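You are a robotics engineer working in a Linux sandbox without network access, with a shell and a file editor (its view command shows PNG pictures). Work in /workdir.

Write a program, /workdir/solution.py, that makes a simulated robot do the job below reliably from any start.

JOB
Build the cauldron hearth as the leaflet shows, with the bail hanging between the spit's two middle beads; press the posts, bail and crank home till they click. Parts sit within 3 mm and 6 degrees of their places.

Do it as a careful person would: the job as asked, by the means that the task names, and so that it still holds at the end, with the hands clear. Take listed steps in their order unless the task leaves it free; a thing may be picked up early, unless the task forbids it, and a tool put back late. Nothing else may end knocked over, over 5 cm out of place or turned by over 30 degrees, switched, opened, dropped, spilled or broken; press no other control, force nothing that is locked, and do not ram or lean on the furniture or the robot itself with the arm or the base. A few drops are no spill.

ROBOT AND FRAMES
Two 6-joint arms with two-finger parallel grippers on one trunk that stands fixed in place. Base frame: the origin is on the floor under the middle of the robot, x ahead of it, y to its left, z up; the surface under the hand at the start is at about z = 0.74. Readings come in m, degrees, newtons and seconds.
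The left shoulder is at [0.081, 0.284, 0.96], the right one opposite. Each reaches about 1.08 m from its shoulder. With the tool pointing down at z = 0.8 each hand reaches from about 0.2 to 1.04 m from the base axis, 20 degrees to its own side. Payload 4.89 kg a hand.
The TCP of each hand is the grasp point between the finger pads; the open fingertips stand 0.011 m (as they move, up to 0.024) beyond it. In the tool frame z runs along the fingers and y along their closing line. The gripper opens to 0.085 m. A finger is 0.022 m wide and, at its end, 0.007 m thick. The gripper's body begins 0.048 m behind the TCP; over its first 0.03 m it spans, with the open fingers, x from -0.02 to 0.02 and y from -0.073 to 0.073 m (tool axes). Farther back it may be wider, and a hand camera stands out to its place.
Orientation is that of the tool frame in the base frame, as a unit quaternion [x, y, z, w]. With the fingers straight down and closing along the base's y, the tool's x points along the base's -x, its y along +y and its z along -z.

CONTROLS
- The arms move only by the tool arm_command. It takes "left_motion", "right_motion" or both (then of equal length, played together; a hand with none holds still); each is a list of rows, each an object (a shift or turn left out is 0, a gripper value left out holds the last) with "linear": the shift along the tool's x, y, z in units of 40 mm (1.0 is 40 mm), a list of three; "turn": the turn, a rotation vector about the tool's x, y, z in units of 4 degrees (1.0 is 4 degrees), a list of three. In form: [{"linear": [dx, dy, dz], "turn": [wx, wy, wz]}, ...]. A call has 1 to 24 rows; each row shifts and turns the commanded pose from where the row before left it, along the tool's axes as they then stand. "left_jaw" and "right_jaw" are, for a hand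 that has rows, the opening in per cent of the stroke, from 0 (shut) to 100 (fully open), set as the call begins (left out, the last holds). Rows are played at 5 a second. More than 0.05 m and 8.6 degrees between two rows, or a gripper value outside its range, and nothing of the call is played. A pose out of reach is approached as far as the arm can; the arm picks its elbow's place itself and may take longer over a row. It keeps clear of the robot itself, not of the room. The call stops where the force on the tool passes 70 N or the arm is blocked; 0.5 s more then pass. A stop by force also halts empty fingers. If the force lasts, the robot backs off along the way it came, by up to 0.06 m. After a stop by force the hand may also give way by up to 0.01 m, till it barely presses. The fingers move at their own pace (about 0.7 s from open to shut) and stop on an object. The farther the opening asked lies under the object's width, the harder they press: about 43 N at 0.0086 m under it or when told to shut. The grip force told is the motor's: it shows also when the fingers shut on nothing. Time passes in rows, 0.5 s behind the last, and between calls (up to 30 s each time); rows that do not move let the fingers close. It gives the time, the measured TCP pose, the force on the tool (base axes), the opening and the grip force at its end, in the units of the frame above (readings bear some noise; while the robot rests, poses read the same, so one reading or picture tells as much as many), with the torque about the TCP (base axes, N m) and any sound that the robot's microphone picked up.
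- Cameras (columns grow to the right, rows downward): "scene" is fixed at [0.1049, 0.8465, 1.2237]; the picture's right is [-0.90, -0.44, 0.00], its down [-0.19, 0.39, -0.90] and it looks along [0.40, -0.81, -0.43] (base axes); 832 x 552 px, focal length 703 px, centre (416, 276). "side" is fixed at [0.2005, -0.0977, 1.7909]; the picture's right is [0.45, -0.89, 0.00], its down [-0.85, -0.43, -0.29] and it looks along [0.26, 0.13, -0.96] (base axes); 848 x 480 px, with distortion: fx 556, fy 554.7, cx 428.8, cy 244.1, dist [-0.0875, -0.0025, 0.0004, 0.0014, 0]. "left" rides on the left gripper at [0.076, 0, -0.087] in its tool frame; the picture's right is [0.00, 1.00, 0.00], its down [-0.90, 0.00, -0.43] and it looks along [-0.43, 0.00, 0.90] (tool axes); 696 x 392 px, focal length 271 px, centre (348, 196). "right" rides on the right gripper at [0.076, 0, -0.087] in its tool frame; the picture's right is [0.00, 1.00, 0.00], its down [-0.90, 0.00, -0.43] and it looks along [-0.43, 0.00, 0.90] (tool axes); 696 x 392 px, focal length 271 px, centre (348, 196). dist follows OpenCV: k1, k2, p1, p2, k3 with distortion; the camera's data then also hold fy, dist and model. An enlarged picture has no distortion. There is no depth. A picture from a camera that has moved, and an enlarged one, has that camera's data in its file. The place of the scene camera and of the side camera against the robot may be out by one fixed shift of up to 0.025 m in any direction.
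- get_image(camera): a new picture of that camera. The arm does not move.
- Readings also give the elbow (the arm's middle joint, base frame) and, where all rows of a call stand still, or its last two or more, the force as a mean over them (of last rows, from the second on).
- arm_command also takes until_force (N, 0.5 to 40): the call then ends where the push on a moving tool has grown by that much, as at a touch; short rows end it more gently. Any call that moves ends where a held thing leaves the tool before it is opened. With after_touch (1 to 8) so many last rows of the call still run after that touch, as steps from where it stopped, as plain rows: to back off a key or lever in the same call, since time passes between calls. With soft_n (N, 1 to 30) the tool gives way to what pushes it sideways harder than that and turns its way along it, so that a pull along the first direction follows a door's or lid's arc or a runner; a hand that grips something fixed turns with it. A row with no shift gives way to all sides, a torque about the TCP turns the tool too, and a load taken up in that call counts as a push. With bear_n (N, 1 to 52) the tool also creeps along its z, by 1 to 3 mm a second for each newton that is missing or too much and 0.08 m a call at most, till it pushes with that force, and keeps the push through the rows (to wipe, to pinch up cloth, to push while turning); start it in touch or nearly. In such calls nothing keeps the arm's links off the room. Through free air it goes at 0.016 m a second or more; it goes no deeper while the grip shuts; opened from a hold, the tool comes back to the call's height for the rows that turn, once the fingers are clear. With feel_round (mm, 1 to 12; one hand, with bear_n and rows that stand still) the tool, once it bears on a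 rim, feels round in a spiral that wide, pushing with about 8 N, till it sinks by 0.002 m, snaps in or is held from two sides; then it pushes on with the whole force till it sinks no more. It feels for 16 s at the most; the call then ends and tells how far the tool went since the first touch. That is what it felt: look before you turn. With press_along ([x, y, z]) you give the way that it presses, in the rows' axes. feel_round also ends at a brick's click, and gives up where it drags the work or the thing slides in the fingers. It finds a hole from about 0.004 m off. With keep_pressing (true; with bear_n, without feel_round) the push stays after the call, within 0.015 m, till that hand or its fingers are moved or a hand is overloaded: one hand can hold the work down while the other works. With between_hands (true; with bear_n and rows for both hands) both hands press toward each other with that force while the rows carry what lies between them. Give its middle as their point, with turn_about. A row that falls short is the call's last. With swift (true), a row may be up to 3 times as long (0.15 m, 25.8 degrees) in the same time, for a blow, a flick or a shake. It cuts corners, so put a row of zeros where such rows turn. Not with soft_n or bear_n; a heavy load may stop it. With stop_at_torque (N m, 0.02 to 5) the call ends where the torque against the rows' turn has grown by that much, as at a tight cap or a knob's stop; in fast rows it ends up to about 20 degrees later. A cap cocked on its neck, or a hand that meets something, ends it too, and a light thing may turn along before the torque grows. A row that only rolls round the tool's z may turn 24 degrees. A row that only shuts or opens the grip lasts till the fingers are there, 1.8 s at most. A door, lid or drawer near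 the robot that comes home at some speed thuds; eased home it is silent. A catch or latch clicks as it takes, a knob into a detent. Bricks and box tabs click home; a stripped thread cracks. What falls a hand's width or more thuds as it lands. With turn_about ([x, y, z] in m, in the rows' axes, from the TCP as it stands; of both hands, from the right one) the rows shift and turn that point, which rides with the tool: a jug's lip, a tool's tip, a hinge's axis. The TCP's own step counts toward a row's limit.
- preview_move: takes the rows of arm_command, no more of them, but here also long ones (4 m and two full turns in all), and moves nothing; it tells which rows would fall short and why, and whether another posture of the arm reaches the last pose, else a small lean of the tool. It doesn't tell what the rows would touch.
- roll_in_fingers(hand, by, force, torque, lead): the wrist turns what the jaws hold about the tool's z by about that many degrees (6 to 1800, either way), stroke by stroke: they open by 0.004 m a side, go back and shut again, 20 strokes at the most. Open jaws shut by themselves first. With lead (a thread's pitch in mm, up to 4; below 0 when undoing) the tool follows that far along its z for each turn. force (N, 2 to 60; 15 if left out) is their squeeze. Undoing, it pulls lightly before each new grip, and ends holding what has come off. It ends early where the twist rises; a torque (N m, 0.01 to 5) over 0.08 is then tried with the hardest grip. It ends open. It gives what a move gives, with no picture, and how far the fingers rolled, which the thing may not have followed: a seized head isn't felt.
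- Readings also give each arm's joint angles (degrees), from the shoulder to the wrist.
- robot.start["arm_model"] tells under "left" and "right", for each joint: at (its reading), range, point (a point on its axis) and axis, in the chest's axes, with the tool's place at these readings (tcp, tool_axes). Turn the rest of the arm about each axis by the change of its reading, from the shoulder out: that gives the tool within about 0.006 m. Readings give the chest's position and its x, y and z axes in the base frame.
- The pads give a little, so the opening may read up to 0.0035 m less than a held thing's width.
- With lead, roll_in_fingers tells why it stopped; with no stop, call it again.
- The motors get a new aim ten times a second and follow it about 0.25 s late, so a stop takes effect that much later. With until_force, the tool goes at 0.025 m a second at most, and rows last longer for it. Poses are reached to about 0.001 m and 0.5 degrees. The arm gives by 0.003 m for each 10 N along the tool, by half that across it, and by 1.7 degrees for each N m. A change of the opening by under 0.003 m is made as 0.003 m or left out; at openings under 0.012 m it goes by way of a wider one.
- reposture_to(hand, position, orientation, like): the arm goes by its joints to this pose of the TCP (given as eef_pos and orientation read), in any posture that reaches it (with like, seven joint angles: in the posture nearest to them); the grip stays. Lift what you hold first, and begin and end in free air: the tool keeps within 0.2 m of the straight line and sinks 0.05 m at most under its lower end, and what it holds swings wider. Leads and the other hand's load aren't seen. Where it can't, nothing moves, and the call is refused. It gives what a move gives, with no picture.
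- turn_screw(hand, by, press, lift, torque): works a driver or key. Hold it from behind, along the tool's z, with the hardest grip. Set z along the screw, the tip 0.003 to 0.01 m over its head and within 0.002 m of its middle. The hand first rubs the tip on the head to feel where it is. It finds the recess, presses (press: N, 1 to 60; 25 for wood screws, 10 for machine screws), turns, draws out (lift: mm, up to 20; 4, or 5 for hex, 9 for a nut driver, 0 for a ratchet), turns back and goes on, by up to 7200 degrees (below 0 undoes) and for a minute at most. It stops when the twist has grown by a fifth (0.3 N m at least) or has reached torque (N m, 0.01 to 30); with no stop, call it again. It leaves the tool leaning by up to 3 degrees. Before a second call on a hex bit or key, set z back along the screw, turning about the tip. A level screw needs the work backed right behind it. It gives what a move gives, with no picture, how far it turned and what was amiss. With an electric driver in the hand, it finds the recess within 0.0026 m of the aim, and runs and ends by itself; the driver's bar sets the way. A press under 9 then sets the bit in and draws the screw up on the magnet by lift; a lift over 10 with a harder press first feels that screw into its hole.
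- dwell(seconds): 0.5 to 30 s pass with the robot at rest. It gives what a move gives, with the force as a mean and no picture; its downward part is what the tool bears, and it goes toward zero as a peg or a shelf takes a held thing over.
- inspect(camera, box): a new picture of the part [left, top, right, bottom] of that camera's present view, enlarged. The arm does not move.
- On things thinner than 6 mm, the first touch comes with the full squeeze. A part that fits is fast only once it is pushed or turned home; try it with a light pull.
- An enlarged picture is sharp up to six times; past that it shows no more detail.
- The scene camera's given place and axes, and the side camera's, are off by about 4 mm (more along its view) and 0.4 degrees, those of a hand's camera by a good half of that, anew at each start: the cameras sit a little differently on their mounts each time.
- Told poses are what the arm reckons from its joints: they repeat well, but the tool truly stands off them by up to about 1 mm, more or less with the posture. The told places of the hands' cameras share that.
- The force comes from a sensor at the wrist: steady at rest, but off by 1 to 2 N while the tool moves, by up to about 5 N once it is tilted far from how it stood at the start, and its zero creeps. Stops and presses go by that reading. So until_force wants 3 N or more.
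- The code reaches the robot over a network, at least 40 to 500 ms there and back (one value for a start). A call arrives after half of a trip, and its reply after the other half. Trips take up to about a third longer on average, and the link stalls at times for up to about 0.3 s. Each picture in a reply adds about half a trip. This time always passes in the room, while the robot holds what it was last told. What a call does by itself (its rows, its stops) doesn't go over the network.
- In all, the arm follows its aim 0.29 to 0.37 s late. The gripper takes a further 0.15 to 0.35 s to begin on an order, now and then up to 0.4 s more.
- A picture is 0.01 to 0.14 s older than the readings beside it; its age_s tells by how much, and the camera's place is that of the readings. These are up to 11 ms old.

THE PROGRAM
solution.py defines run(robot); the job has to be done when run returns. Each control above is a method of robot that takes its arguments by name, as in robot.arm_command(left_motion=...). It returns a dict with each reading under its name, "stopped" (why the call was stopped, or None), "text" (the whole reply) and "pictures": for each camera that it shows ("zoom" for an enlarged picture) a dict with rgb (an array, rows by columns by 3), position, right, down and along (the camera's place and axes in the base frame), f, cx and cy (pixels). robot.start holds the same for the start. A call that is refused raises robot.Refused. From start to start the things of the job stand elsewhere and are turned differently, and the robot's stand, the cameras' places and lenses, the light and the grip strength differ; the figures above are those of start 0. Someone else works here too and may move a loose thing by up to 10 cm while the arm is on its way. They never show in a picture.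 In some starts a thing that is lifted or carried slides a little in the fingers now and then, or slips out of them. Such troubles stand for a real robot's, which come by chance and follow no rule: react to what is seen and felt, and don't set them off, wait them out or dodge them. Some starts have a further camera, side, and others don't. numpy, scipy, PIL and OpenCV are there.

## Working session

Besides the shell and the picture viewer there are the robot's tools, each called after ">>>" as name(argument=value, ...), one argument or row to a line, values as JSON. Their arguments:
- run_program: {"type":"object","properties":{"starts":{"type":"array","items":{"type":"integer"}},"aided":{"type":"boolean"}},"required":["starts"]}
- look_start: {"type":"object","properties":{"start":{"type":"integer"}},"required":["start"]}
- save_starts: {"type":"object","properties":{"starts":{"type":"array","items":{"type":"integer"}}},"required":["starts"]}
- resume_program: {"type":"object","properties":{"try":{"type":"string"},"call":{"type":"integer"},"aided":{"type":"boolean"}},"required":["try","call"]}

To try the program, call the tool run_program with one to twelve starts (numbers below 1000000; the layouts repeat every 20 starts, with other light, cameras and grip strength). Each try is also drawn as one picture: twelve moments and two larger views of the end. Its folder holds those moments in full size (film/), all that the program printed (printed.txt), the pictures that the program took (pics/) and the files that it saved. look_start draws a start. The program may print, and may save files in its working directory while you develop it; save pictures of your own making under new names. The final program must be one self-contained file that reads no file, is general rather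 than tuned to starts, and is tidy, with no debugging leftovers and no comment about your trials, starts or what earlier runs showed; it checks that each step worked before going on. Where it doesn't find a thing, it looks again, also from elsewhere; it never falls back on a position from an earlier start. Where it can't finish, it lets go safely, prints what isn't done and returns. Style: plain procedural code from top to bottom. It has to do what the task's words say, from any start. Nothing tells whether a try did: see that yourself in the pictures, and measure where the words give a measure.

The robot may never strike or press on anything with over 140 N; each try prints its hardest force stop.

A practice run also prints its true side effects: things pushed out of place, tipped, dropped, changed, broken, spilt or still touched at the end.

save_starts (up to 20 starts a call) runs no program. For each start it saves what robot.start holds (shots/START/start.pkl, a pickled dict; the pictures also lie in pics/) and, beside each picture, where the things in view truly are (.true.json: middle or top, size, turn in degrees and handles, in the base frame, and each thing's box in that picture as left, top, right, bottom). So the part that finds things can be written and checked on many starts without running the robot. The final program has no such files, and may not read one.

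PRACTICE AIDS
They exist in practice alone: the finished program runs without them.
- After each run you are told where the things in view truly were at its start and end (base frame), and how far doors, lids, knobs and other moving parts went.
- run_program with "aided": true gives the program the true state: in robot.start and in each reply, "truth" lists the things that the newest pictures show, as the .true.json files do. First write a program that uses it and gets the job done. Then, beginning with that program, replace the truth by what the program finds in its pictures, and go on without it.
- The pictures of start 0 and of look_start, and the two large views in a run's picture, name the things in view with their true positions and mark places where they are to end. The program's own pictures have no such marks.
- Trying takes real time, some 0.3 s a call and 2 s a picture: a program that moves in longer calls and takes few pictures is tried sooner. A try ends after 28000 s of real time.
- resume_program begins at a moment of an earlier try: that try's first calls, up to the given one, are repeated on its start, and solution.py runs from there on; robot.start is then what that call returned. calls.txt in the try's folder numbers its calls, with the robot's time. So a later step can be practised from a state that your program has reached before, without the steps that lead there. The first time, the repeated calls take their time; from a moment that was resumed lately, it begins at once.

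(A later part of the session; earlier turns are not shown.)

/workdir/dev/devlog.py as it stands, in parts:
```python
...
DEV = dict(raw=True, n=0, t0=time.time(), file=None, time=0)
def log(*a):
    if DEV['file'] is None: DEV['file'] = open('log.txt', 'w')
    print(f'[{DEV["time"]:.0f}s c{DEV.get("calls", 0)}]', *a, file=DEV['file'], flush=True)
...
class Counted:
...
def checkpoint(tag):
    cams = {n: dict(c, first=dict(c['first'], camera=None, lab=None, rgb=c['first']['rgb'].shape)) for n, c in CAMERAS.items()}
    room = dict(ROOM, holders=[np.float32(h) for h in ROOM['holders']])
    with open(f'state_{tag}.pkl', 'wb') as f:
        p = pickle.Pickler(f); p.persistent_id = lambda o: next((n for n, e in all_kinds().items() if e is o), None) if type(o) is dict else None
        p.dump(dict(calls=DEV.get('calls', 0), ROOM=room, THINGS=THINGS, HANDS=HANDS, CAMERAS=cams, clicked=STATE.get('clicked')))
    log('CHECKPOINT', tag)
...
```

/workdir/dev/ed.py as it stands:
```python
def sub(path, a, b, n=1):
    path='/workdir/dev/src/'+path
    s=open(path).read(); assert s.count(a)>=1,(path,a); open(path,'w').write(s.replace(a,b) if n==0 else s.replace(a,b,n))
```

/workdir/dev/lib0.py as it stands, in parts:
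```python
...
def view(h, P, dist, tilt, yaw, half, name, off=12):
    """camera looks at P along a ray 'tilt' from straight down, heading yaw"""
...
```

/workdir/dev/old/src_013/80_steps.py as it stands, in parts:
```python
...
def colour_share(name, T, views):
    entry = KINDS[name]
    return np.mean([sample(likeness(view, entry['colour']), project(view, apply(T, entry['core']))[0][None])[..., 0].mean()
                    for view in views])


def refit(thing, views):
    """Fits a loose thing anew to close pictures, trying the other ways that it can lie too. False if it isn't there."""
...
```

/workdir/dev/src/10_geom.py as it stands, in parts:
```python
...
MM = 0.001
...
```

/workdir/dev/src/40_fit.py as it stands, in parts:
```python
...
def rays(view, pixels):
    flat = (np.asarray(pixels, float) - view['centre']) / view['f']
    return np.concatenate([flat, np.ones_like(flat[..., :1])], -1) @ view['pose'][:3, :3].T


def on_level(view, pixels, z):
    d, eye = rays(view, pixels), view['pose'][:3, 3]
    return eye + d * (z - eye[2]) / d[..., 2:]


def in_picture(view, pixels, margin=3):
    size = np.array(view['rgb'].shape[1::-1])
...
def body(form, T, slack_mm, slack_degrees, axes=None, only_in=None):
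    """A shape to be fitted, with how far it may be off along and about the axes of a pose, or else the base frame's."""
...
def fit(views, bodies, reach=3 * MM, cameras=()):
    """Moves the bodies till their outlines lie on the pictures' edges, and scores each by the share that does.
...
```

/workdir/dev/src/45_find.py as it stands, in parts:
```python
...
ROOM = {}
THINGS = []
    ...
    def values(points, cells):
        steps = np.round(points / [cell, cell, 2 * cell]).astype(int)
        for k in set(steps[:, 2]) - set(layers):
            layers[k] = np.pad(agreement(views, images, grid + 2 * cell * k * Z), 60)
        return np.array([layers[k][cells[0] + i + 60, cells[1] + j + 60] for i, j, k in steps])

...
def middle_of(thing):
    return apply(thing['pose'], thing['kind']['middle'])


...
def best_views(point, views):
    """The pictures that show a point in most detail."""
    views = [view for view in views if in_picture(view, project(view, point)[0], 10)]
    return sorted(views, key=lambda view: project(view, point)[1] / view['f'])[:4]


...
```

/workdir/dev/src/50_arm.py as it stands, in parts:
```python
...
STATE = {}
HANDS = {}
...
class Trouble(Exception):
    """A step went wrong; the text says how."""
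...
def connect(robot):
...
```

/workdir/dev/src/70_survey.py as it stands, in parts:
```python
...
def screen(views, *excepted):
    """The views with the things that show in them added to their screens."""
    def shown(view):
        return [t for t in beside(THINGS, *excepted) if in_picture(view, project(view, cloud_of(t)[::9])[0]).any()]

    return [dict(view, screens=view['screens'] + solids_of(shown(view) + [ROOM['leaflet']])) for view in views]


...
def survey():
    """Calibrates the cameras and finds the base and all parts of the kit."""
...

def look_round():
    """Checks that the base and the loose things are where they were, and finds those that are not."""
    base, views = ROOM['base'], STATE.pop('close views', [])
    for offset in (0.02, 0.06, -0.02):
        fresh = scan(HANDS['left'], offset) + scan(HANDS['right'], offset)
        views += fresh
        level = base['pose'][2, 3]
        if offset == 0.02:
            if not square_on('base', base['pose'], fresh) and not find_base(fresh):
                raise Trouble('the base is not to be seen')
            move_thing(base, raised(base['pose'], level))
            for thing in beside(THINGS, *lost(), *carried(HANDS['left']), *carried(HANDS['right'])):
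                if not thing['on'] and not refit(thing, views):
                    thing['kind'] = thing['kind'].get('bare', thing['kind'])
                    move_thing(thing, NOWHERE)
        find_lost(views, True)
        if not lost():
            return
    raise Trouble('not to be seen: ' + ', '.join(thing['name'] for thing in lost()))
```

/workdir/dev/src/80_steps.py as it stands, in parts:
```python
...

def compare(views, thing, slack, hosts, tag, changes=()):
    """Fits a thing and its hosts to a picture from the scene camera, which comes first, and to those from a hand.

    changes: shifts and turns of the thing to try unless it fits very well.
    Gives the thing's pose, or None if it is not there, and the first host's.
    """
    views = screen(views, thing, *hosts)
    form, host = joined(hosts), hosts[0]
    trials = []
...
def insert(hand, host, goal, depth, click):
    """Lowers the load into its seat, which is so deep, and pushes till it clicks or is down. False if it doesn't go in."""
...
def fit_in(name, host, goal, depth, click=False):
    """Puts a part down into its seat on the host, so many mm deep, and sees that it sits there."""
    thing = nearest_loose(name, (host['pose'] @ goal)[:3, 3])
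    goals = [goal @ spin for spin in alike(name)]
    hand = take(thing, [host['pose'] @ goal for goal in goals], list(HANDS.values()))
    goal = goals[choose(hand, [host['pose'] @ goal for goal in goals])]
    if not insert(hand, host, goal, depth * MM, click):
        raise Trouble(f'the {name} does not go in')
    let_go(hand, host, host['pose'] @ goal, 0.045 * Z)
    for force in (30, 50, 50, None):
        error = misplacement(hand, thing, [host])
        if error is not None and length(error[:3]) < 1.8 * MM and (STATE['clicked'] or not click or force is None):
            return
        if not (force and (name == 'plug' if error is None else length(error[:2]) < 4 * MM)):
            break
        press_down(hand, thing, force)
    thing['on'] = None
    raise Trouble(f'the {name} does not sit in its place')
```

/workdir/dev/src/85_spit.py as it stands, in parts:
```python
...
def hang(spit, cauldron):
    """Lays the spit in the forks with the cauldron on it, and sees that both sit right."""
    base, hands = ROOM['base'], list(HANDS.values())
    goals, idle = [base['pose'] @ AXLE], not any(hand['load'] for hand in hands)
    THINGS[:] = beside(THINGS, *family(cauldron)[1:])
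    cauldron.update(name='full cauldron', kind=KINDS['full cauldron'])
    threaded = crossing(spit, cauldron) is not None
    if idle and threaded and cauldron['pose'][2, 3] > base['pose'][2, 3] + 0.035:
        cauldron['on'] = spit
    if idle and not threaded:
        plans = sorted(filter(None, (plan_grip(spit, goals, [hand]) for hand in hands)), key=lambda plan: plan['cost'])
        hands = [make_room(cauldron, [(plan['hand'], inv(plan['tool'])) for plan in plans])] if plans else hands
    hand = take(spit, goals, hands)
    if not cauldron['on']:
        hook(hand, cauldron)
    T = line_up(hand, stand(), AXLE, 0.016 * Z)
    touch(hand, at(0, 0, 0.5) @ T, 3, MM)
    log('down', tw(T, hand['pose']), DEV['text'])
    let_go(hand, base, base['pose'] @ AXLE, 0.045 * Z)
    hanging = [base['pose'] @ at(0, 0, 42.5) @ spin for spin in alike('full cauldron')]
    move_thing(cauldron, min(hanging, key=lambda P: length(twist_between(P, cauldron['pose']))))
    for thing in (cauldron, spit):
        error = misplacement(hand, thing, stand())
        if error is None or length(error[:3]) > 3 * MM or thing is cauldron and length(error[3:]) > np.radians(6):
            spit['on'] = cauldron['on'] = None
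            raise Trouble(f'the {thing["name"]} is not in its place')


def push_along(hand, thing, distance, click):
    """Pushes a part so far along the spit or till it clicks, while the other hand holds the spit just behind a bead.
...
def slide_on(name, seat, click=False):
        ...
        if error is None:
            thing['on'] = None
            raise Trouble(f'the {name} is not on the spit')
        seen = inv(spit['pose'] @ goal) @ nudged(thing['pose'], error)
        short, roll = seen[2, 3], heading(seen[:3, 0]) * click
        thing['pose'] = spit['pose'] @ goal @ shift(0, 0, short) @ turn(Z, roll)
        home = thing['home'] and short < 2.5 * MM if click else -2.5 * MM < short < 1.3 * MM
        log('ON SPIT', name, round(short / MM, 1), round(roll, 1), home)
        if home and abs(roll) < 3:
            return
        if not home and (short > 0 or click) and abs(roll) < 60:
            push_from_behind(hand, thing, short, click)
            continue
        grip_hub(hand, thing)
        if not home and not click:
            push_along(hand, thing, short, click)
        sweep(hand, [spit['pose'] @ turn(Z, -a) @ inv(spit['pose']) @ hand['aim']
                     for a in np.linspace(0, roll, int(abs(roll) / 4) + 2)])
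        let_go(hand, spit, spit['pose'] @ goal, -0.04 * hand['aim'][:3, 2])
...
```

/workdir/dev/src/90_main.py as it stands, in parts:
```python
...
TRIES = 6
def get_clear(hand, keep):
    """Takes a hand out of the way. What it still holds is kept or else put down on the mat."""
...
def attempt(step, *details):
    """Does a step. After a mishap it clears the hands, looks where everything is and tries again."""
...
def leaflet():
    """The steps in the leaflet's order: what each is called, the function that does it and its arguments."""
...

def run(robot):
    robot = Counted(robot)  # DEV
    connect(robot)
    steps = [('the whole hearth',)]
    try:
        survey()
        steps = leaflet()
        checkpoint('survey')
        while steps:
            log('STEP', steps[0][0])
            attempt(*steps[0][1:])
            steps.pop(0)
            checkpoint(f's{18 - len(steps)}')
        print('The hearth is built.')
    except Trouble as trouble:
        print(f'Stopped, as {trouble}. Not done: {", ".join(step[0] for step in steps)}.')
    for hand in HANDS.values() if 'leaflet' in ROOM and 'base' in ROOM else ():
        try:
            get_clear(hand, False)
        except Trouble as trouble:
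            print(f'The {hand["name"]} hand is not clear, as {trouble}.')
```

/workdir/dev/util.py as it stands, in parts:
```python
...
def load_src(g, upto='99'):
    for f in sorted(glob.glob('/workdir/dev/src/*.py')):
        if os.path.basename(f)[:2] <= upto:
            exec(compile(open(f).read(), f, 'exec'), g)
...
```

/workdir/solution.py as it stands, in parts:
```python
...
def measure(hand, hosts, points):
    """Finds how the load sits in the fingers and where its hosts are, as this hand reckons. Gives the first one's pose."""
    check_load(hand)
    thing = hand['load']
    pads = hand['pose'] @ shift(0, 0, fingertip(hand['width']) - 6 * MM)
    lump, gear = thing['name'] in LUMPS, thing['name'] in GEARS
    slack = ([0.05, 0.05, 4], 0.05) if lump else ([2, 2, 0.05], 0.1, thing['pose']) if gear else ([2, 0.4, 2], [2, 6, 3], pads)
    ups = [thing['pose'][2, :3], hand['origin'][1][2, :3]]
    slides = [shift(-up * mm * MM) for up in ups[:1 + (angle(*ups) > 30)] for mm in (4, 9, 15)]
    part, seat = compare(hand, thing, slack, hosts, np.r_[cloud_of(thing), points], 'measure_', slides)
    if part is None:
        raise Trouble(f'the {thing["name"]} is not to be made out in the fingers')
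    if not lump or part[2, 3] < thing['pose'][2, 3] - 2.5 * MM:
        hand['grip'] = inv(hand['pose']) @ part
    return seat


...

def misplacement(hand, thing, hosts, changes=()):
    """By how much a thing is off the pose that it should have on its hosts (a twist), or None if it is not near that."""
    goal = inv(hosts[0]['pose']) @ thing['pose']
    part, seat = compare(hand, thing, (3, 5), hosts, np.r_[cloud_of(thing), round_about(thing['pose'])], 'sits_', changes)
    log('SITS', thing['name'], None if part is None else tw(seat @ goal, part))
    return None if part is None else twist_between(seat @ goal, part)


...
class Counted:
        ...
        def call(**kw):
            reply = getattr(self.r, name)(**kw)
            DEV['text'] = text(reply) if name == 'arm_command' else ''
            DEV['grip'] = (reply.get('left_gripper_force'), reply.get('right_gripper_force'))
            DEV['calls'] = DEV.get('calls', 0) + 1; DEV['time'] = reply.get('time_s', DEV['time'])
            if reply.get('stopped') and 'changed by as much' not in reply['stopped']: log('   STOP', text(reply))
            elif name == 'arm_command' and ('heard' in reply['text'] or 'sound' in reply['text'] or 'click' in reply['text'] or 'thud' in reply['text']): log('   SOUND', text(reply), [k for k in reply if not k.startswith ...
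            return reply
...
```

```bash
cd /workdir/dev; cat > /tmp/e2.py <<'EOF'
import sys; sys.path.insert(0,'/workdir/dev')
from ed import sub
sub('70_survey.py', '''def look_round():
    """Checks that the base and the loose things are where they were, and finds those that are not."""
''', '''def still_sits(thing, views):
    """Whether a part that was put in place is still there. Only those that can be knocked off are looked for."""
    if thing['name'] not in ('stone', 'pumpkin', 'broom', 'headstone'):
        return True
    near, item = screen(best_views(middle_of(thing), views), thing), body(thing['kind']['form'], thing['pose'], 1.5, 2)
    fit(near, [item], 2 * MM)
    log('still', thing['name'], np.round(item['scores'], 2), round(colour_share(thing['kind'], thing['pose'], near), 2))
    return max(item['scores'], default=1) + colour_share(thing['kind'], thing['pose'], near) > 0.7


def look_round():
    """Checks that the base and all things are where they were, and finds those that are not."""
''')
sub('70_survey.py', '''                if not thing['on'] and not refit(thing, views):
                    thing['kind'] = thing['kind'].get('bare', thing['kind'])
''', '''                if not (still_sits(thing, fresh) if thing['on'] else refit(thing, views)):
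                    thing.update(kind=thing['kind'].get('bare', thing['kind']), on=None)
''')
sub('80_steps.py', '''(STATE['clicked'] or not click or force is None):
            return
''', '''(STATE['clicked'] or not click or force is None):
            return thing
''')
sub('85_spit.py', '''            raise Trouble(f'the {thing["name"]} is not in its place')

''', '''            raise Trouble(f'the {thing["name"]} is not in its place')
    return spit

''')
sub('85_spit.py', '''        if home and abs(roll) < 3:
            return
''', '''        if home and abs(roll) < 3:
            return thing
''')
s=open('/workdir/dev/src/90_main.py').read()
s=s[:s.index('def run(robot):')]+'''def undone(steps, parts):
    """The numbers of the steps whose part is not in its place."""
    return [k for k in range(len(steps)) if not any(part['on'] and part.get('step') == k for part in parts)]


def look_over():
    for hand in HANDS.values():
        get_clear(hand, False)
    look_round()


def build(steps, parts):
    """Does the steps in their order, then looks the hearth over and makes good what has come off meanwhile."""
    for _ in range(len(steps) + TRIES):
        number = undone(steps, parts)[0]
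        log('STEP', steps[number][0])
        attempt(*steps[number][1:])['step'] = number
        checkpoint(f's{number + 1}')
        if not undone(steps, parts):
            attempt(look_over)
        if not undone(steps, parts):
            return
    raise Trouble('parts keep coming off')


def run(robot):
    robot = Counted(robot)  # DEV
    connect(robot)
    steps, parts = [('the whole hearth',)], []
    try:
        survey()
        steps, parts = leaflet(), list(THINGS)
        checkpoint('survey')
        build(steps, parts)
        print('The hearth is built.')
    except Trouble as trouble:
        print(f'Stopped, as {trouble}. Not done: {", ".join(steps[k][0] for k in undone(steps, parts)) or "the last check"}.')
    for hand in HANDS.values() if 'base' in ROOM else ():
        try:
            get_clear(hand, False)
        except Trouble as trouble:
            print(f'The {hand["name"]} hand is not clear, as {trouble}.')
'''
open('/workdir/dev/src/90_main.py','w').write(s)
EOF
python3 /tmp/e2.py; cat src/60_plan.py; cat eD.py; cat mks; python3 -m pyflakes --version
```

```text
# ---------------------------------------------------------------- planning moves and grips

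HIGH = 1.12


def hand_boxes(width, spread):
    """Boxes (low and high corner, tool frame) round the half of the hand at y > 0, as it opens from width by spread."""
    tip, inner, outer = fingertip(width) / MM, width / 2 / MM, (width + spread) / 2 / MM
    return MM * np.array([[(-11, inner, tip - 38), (11, outer + 6.6, tip)],
                          [(-9.3, inner, tip - 46), (9.3, outer + 13.5, tip - 6.7)],
                          [(-20, inner, tip - 62), (20, outer + 36, tip - 33)],
                          [(-25, inner, -92), (25, 80, tip - 47)],
                          [(-25, 0, -100), (25, 50, -48)],
                          [(-46, 0, -200), (46, 46, -76)],
                          [(-62, 0, -130), (108, 24, -75)],
                          [(-70, 0, -310), (70, 70, -175)]])


def obstacles(without=()):
    """Points on all that stands above the ground, apart from these things."""
    points = np.concatenate([cloud_of(ROOM['leaflet'], ROOM['base'], *beside(THINGS, *without))] + ROOM['holders'])
    return cKDTree(points[points[:, 2] > ground(points) + 1.5 * MM])


def clearance(T, boxes, around, load=None):
    """How far the hand at T, with its load (points in the tool's frame), is from the obstacles and from the ground."""
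    local = apply(inv(T), around.data)
    local[:, 1] = abs(local[:, 1])
    local = local[((local > boxes.min((0, 1)) - 0.03) & (local < boxes.max((0, 1)) + 0.03)).all(1)][:, None]
    gap = np.linalg.norm(np.maximum(np.maximum(boxes[:, 0] - local, local - boxes[:, 1]), 0), axis=2).min(initial=0.03)
    shares = np.indices((3, 3, 2)).reshape(3, -1).T[:, None] / [2, 2, 1]
    points = (boxes[:, 0] + shares * (boxes[:, 1] - boxes[:, 0])).reshape(-1, 3)
    points = apply(T, np.r_[points, points * [1, -1, 1]])
    if load is not None:
        gap = min(gap, around.query(apply(T, load), distance_upper_bound=0.03)[0].min())
        points = np.r_[points, apply(T, load)]
    return gap, (points[:, 2] - ground(points)).min()


def carried(hand):
    """What the hand holds, with all that hangs on it."""
    return family(hand['load']) if hand['load'] else []


def raised(T, z):
    return shift(0, 0, z - T[2, 3]) @ T


def route(hand, T, opening, step=0.045):
    """Poses from where the tool is to T, by the lowest way that is free. None if there is none.

    A load is carried higher by as much as it may sag in the fingers.
    """
    start, end, here = hand['joints'], joints_for(hand, T, spare=2), hand['pose']
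    if end is None:
        return None
    misfit = twist_between(forward(hand, start)[0], here)
    shares = np.linspace(0, 1, int(max(abs(end - start).max() / 6, length((T - here)[:3, 3]) / 0.025)) + 2)
    arc = [nudged(forward(hand, start + (end - start) * s)[0], misfit * (1 - s)) for s in shares[:-1]] + [T]
    aside = unit(np.cross((T - here)[:3, 3], Z))
    boxes = hand_boxes(min(hand['width'], opening), abs(hand['width'] - opening))
    around, load = obstacles(carried(hand)), None
    if hand['load']:
        move_thing(hand['load'], here @ hand['grip'])
        load = apply(inv(here), cloud_of(*carried(hand))[::3])
    least = min([MM] + [0.5 * min(clearance(P, boxes, around, load)) for P in (here, T)])

    def free(P):
        need = min([0.013] + [least + 0.3 * length((P - corner)[:2, 3]) for corner in (here, T)])
        return min(clearance(P, boxes, around, load)) >= need

    def through(corners):
        legs = [(A, B) for A, B in zip([here] + corners, corners + [T]) if length(twist_between(A, B)) > 1e-5]
        if all(free(P) for A, B in legs[::-1] for P in between(A, B, 0.015)) and reachable(hand, corners):
            return [P for A, B in legs for P in between(A, B, step, 180 * step)] or [T]
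        return None

    bulges = (0, 0.06, -0.06, 0.12, -0.12) if length((T - here)[:2, 3]) > 0.05 else (0,)
    ways = [(level, bulge) for level in np.arange(min(here[2, 3], T[2, 3]), HIGH + 0.08, 0.02) for bulge in bulges]
    for level, bulge in sorted(ways, key=lambda way: way[0] + abs(way[1]) * (0.15 if hand['load'] else 5)):
        corners = [shift(aside * bulge * min(1, 1.4 * np.sin(np.pi * s))) @ raised(P, max(P[2, 3], level)) for s, P in zip(shares, arc)]
        poses = through(corners)
        if poses:
            return len(carried(hand)) == 1 and through([shift(hand['sag'] * Z) @ P for P in corners]) or poses
    return None


def reachable(hand, poses):
    joints = hand['joints']
    for T in poses:
        joints = joints_for(hand, T, joints, 0)
        if joints is None:
            return False
    return True


def travel(hand, T, opening=None):
    """Moves to T by a free way, if need be after a step aside from under what stands over the hand."""
    step, width = (0.045, 0.03, 0.012)[min(2, len(carried(hand)))], hand['width'] if opening is None else opening
    poses = route(hand, T, width, step)
    spots = [shift(0.08 * bearing(a)) @ hand['pose'] for a in range(0, 360, 45)]
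    for spot in [] if poses else sorted(spots, key=lambda spot: -length(spot[:3, 3] - middle_of(ROOM['base']))):
        aside = route(hand, spot, hand['width'], step)
        if aside:
            sweep(hand, aside)
            poses = route(hand, T, width, step)
            break
    if poses is None:
        hand['barred'] += [] if hand['load'] else [T]
        raise Trouble(f'the {hand["name"]} hand has no free way')
    sweep(hand, poses, opening)
    if length(twist_between(hand['pose'], T)) > 0.005:
        settle(hand, T)


def parking(hand):
    return shift(0.62, 0.56 * hand['side'], HIGH) @ DOWN


def park(hand):
    if length(twist_between(hand['pose'], parking(hand))) > 0.02:
        travel(hand, parking(hand))


def hold(point, width, depth, spins=(0,), lean=0, swing=168, ways=None, cost=0.0, roll=0):
    """Grips round a point (mm) of a part: the fingers close along its y, rolled about x or spun about z, and reach depth beyond it.

    They lean about the closing line, by up to swing degrees more or less.
    ways: (lean, depth, the pads' offset sideways, cost) for each grip.
    """
    pads = [(depth * share, offset, 4 * (1 - share) ** 2 + abs(offset) / 12) for share in (1, 0.6, 0.25) for offset in (0, 6, -6)]
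    pads += [(min(1.5, depth), side * (11 - min(1.5, depth)), 4) for side in (1, -1)]
    ways = ways or [(lean + a, deep, offset, extra + min(abs(a) / 40, 1.3) ** 2)
                    for a in range(-swing, swing + 1, 12) for deep, offset, extra in pads]
    return [dict(tool=at(*point) @ turn(X, roll) @ turn(Z, spin) @ turn(Y, a) @ DOWN @ at(offset, 0, deep - fingertip(width * MM) / MM),
                 width=width * MM, cost=cost + extra) for spin in spins for a, deep, offset, extra in ways]


def across_crank(side, skew):
    """Grips on the hub and the handle of a crank that lies on this side, its arm sloping down by skew degrees."""
    point = np.array([20.8, 0, 12]) - 12.1 * bearing(side * skew)
    return sum((hold(point, 30.6, 2.2, (side * (90 + skew) + spin,), lean, 48, cost=abs(skew - 10) / 12)
                for spin, lean in ((0, 90), (180, -90))), [])


def fits_round(name, grip):
    """Whether the hand meets the part with nothing but the faces of its pads."""
    local, boxes = apply(inv(grip['tool']), KINDS[name]['cloud'])[:, None], hand_boxes(grip['width'], 8 * MM)
    local[..., 1] = abs(local[..., 1])
    return not ((local > boxes[:, 0] + MM) & (local < boxes[:, 1] - MM)).all(2).any()


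GRIPS = {name: [grip for grip in grips if fits_round(name, grip)] for name, grips in {
    'light': hold((0, 0, 10), 35.6, 4),
    'stone': hold((0, 0, 7.5), 21.6, 5) + hold((0, 0, 4.5), 21.4, 3, cost=2),
    'pumpkin': hold((0, 0, 9.5), 27.2, 5.5),
    'broom': hold((0, 0, 62), 4.8, 12) + [grip for z in (55, 80, 42) for grip in hold((0, 0, z), 4.8, 3, cost=1 + (z != 55))],
    'headstone': hold((0, 0, 26), 6, 12) + hold((0, 0, 22), 28, 3, (90,), cost=2) + hold((0, 0, 8), 28, 3, (90,), cost=3)
    + hold((0, 0, 15.3), 49.7, 3, cost=4, roll=90),
    'post': hold((0, 0, 124), 6, 12) + hold((0, 0, 90), 6, 8, cost=2)
    + [grip for z in (90, 65, 108, 38) for grip in hold((0, 0, z), 16.4 - z / 50, 2.4, (90,), cost=2 + abs(z - 90) / 25)],
    'full cauldron': hold((0, 0, 85), 2.8, 10) + hold((0, 0, 22), 56.8, 8, range(0, 180, 30), cost=3) + hold((0, 0, 33), 73, 5, (90,), cost=4),
    'plug': hold((0, 0, 40.5), 14, 3.5, (0, 30), swing=12) + hold((0, 0, 19), 38.8, 8, (0, 15, 30, 45), cost=2),
    'bail': hold((0, 0, 56), 2.8, 10) + hold((0, 0, 20), 66.8, 5, (90,), cost=2)
    + [grip for x in (16, -16) for grip in hold((x, 0, 44), 2.8, 4, cost=2)]
    + hold((0, 0, 20), 66.8, 0, (90,), ways=[(a + b, 0.2, 10.8 * np.sign(a), 6) for a in (32, -32, 44, -44) for b in (90, -90)]),
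    'spit': hold((0, 0, 93), 3.3, 0, (180,), ways=[(-75, 7, 0, 0), (-90, 7, 0, 1), (-75, 2.5, 0, 2), (-90, 4, 0, 3)])
    + [grip for z in (93, 78, 35, -35, -75) for grip in hold((0, 0, z), 3.3, 3, cost=5 + 2 * (z != 93))],
    'big gear': hold((0, 0, 3), 10.8, 0, ways=[(34, 0, 11, 0)]) + hold((0, 0, 1.2), 36.6, 4, lean=6, cost=4) + hold((0, 0, 7), 10.8, 3.5, swing=48, cost=2),
    'little gear': hold((0, 0, 3), 10.4, 0, ways=[(34, 0, 11, 0)]) + hold((0, 0, 1.2), 24.6, 4, cost=4) + hold((0, 0, 7), 10.4, 3.5, swing=48, cost=2),
    'crank': [grip for side in (1, -1) for skew in (10, 22, -2) for grip in across_crank(side, skew)]
    + hold((8.5, 0, 2), 31, 3, (90, -90), cost=3)
    + [grip for roll in (0, 90, -90) for grip in hold((0, 0, 7), 14, 4, (0, 180), swing=48, cost=3, roll=roll)],
}.items()}


def alike(name, step=15):
    """The turns about its z that leave a thing as it was."""
    symmetry = KINDS[name]['symmetry']
    return [turn(Z, a) for a in np.arange(0, 360, 360 / symmetry if symmetry else step)]


def way_out(T):
    """The direction nearest to up in which the open fingers slide off what they held."""
    return unit(Z - T[2, 1] * T[:3, 1])


def tilt_cost(rise):
    """What speaks against a tool whose z axis has this upward part."""
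    tilt = np.degrees(np.arccos(np.clip(-rise, -1, 1)))
    return (tilt / 35) ** 2 if tilt < 66 else np.inf


def best_of(hand, options, boxes, around, spare=6):
    """The cost and the number of the best of these options, each a pose of the tool and the way to get clear of it.

    spare: the degrees that the joints have to have left; the room that the hand needs grows with it.
    """
    best, least = (np.inf, None), MM * np.array([0.1 * spare, 0.4 * spare - 1.8])
    for k, (T, away) in enumerate(options):
        if tilt_cost(T[2, 2]) >= best[0]:
            continue
        room = clearance(T, boxes, around)
        cost = tilt_cost(T[2, 2]) + 2 * max(0, 1 - room[0] / 0.008)
        joints = joints_for(hand, T, spare=spare) if (room > least).all() and cost < best[0] else None
        if joints is not None:
            cost += 0.3 * (joints[5] / 120) ** 2 + abs(joints[5] - hand['joints'][5]) / 400 + max(0, 36 - joints[2]) / 3
            if cost < best[0] and joints_for(hand, shift(away) @ T, joints, spare) is not None and all(
                    (clearance(shift(away * share) @ T, boxes, around) > least).all() for share in (0.25, 0.5, 1)):
                best = (cost, k)
    return best


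def loosened(width):
    return max(width + 6 * MM, 14 * MM)


def best_goal(hand, goals, grip, width, around, spare=6):
    """The cost and the number of the goal at which a thing with this pose in the tool is best let go."""
    options = [(T @ inv(grip), 0.03 * (T[:3, 2] if T[2, 3] > ROOM['table'] + 0.1 else Z)) for T in goals]
    return best_of(hand, options, hand_boxes(width, loosened(width) - width), around, spare)


def plan_grip(thing, goals, hands, leeway=1.2):
    """The best hand and grip, within this leeway in cost, to take a thing and put it at one of the goals. Or None."""
    around, best, plans = obstacles(family(thing)), dict(cost=np.inf), []
    level = turn(Z, 0 if thing['kind']['symmetry'] else heading(thing['pose'][2, :3]))
    poses = [thing['pose'] @ level @ spin for spin in alike(thing['name'])]
    ups = [np.array([T[2, :3] for T in group]) for group in (poses, goals)]
    for grip in GRIPS[thing['name']]:
        least = sum(tilt_cost((up @ grip['tool'][:3, 2]).min()) for up in ups)
        for hand in hands:
            cost = grip['cost'] + max(0, -8 * hand['side'] * (middle_of(thing) - middle_of(ROOM['base']))[1])
            plans.append(dict(grip, cost=cost, least=cost + least, hand=hand))
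    for plan in sorted(plans, key=lambda plan: plan['least']):
        if plan['least'] == np.inf or 'hand' in best and plan['least'] + leeway >= best['cost']:
            break
        hand, width = plan['hand'], plan['width']
        options = [(T @ plan['tool'], 0.045 * way_out(T @ plan['tool'])) for T in poses]
        cost, k = best_of(hand, options, hand_boxes(width, loosened(width + 4 * MM) - width), around)
        cost += plan['cost']
        if cost < best['cost']:
            cost += best_goal(hand, goals, inv(plan['tool']), width, around)[0]
        if cost < best['cost']:
            best = dict(plan, cost=cost, pose=options[k][0], goals=goals)
    return best if 'hand' in best else None

# drop test: every part is let go once on its way
_travel, CHANCE = travel, np.random.default_rng()
def travel(hand, T, opening=None):
    import sys
    thing = hand['load']
    key = 'dropped%d' % len(carried(hand))
    if thing and not thing.get(key) and sys._getframe(1).f_code.co_name in ('line_up', 'hook') :
        thing[key] = True
        if CHANCE.random() < DROPS.get(carried(hand)[-1]['name'], 0):
            poses = route(hand, T, hand['width'], (0.045, 0.03, 0.012)[min(2, len(carried(hand)))])
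            if poses:
                k = int(CHANCE.integers(len(poses)))
                if k: play(hand, poses[:k])
                play(hand, (poses[k:] + poses[-1:] * 3)[:3], hand['width'] + 0.008)
                P = poses[min(k + 1, len(poses) - 1)] @ hand['grip']
                log('DROP', carried(hand)[-1]['name'], k, len(poses), 'at', apply(inv(ROOM['base']['pose']), P[:3, 3]), 'tilt', round(angle(P[:3, 2], Z)))
                play(hand, [hand['aim']] * 2); play(hand, line(hand, at(0, 0, 150 if thing['name'] in ('post', 'broom') else 50) @ hand['aim'], 0.03), hand['width'] + 0.004); set_jaw(hand, 0)
                DEV['shot'] = thing['name']
                raise Trouble('dropped on purpose')
    return _travel(hand, T, opening)
_look_round = look_round
def look_round():
    if DEV.get('shot'):
        snap('dropped_' + DEV.pop('shot'), [look('scene', apply(ROOM['mat']['pose'], [[-0.26, -0.33, 0], [-0.26, 0.33, 0], [0.05, 0.3, 0], [0.05, -0.3, 0.15]]), 0)], [])
    return _look_round()
_push_along = push_along
def push_along(hand, thing, distance, click):
    if hand['load'] and not thing.get('shortened') and CHANCE.random() < SHORT:
        thing['shortened'] = True; distance -= 4.5 * MM; log('SHORTENED')
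    return _push_along(hand, thing, distance, click)
def run(robot):
    robot = Counted(robot); connect(robot); survey(); checkpoint('survey')
    for k, step in enumerate(leaflet()):
        log('STEP', step[0])
        try:
            attempt(*step[1:])
        except Trouble as trouble:
            log('FAILED', step[0], trouble); print('FAILED', step[0], trouble)
            checkpoint(f'f{k + 1}')
            for hand in HANDS.values():
                try: get_clear(hand, False)
                except Trouble: pass
            if k >= 10 and step[0] not in ('big gear', 'little gear'): break
            for t in lost() or [nearest_loose(step[0], ROOM['base']['pose'][:3, 3])]: t['on'] = ROOM['mat']
        checkpoint(f's{k + 1}')
    for hand in HANDS.values(): get_clear(hand, False)
#!/bin/bash
# mks RUN TAG FIRST [LAST]: resume build that does the steps FIRST..LAST
cd /workdir/dev; echo "FIRST, LAST = $3, ${4:-None}" > /tmp/fl.py; ./mkr $1 $2 "/tmp/fl.py eR.py"
python3.13: No module named pyflakes
```

```bash
cd /workdir/dev; cat > final.py <<'EOF'
import ast, glob, re, sys, builtins
src = ''.join(open(f).read() for f in sorted(glob.glob('/workdir/dev/src/*.py')))
drop = set()
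def dev(call): return isinstance(call, ast.Call) and isinstance(call.func, ast.Name) and call.func.id in ('log', 'snap', 'checkpoint')
for node in ast.walk(ast.parse(src)):
    if isinstance(node, ast.Expr) and (dev(node.value) or isinstance(node.value, ast.IfExp) and dev(node.value.body)):
        drop |= set(range(node.lineno, node.end_lineno + 1))
out = ''.join(l for n, l in enumerate(src.splitlines(True), 1) if n not in drop and '# DEV' not in l)
out = out.replace("hosts, tag, changes", "hosts, changes").replace("'measure_', ", '').replace("'sits_', ", '')
tree = ast.parse(out)
# checks: unknown names, unused locals, unused globals, long lines
top = {}
for n in tree.body:
    if isinstance(n, (ast.FunctionDef, ast.ClassDef)): top[n.name] = n
    elif isinstance(n, ast.Assign):
        for t in n.targets:
            for x in ast.walk(t):
                if isinstance(x, ast.Name) and isinstance(x.ctx, ast.Store): top[x.id] = n
    elif isinstance(n, (ast.Import, ast.ImportFrom)):
        for a in n.names: top[a.asname or a.name] = n
loads = [x.id for x in ast.walk(tree) if isinstance(x, ast.Name) and isinstance(x.ctx, ast.Load)]
print('unused globals:', [k for k in top if k not in loads and k != 'run'])
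for f in tree.body:
    if isinstance(f, ast.FunctionDef):
        st = {x.id for x in ast.walk(f) if isinstance(x, ast.Name) and isinstance(x.ctx, ast.Store)}
        args = {a.arg for x in ast.walk(f) if isinstance(x, ast.arguments) for a in x.args + x.kwonlyargs + [v for v in (x.vararg, x.kwarg) if v]}
        inner = {x.name for x in ast.walk(f) if isinstance(x, (ast.FunctionDef, ast.ExceptHandler))}
        ld = {x.id for x in ast.walk(f) if isinstance(x, ast.Name) and isinstance(x.ctx, ast.Load)}
        if (st | args) - ld - {'_'}: print('unused in', f.name, (st | args) - ld - {'_'})
        if ld - st - args - inner - set(top) - set(dir(builtins)): print('UNKNOWN in', f.name, ld - st - args - inner - set(top) - set(dir(builtins)))
print('lines', out.count('\n'), 'over 130:', sum(len(l) > 130 for l in out.split('\n')))
open(sys.argv[1] if len(sys.argv) > 1 else '/workdir/solution.py', 'w').write(out)
EOF
python3 final.py /tmp/final.py; head -30 /tmp/final.py; awk 'length>130' /tmp/final.py | cut -c1-60; ./mk
```

```text
unused globals: ['on_level']
lines 2158 over 130: 8
import cv2
import numpy as np
from scipy.spatial import cKDTree
from scipy.spatial.transform import Rotation

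MM = 0.001
X, Y, Z = np.eye(3)


# ---------------------------------------------------------------- poses (4 x 4 matrices)

def shift(*v):
    T = np.eye(4)
    T[:3, 3] = np.ravel(v)
    return T


def turn(axis, degrees):
    T = np.eye(4)
    T[:3, :3] = Rotation.from_rotvec(unit(axis) * np.radians(degrees)).as_matrix()
    return T


def unit(v):
    v = np.asarray(v, float)
    return v / np.maximum(np.linalg.norm(v, axis=-1, keepdims=True), 1e-12)


def length(v):
    return float(np.linalg.norm(v))
        peaks = [(scores[k], nudged(shift(places[k]), np.r_[
        corners = [shift(aside * bulge * min(1, 1.4 * np.sin
    """Grips round a point (mm) of a part: the fingers close
    return [dict(tool=at(*point) @ turn(X, roll) @ turn(Z, s
    'full cauldron': hold((0, 0, 85), 2.8, 10) + hold((0, 0,
    'big gear': hold((0, 0, 3), 10.8, 0, ways=[(34, 0, 11, 0
    'little gear': hold((0, 0, 3), 10.4, 0, ways=[(34, 0, 11
        trial, item = dict(view, pose=view['pose'] @ at(12 *
2248 ../solution.py
```

```bash
cd /workdir/dev; python3 - <<'EOF'
from ed import sub
sub('40_fit.py', '''def on_level(view, pixels, z):
    d, eye = rays(view, pixels), view['pose'][:3, 3]
    return eye + d * (z - eye[2]) / d[..., 2:]


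''', '')
EOF
python3 final.py /tmp/final.py; grep -n "rays(" src/*.py | head
```

```text
unused globals: ['rays']
lines 2153 over 130: 8
src/40_fit.py:20:def rays(view, pixels):
```

```bash
cd /workdir/dev; python3 - <<'EOF'
from ed import sub
sub('40_fit.py', '''def rays(view, pixels):
    flat = (np.asarray(pixels, float) - view['centre']) / view['f']
    return np.concatenate([flat, np.ones_like(flat[..., :1])], -1) @ view['pose'][:3, :3].T


''', '')
EOF
python3 final.py /tmp/final.py; ./mk; cp -r src old/src_032; df -h /workdir | tail -1
```

```text
unused globals: []
lines 2148 over 130: 8
2238 ../solution.py
/dev/vda        252G   16G   67G  19% /
```

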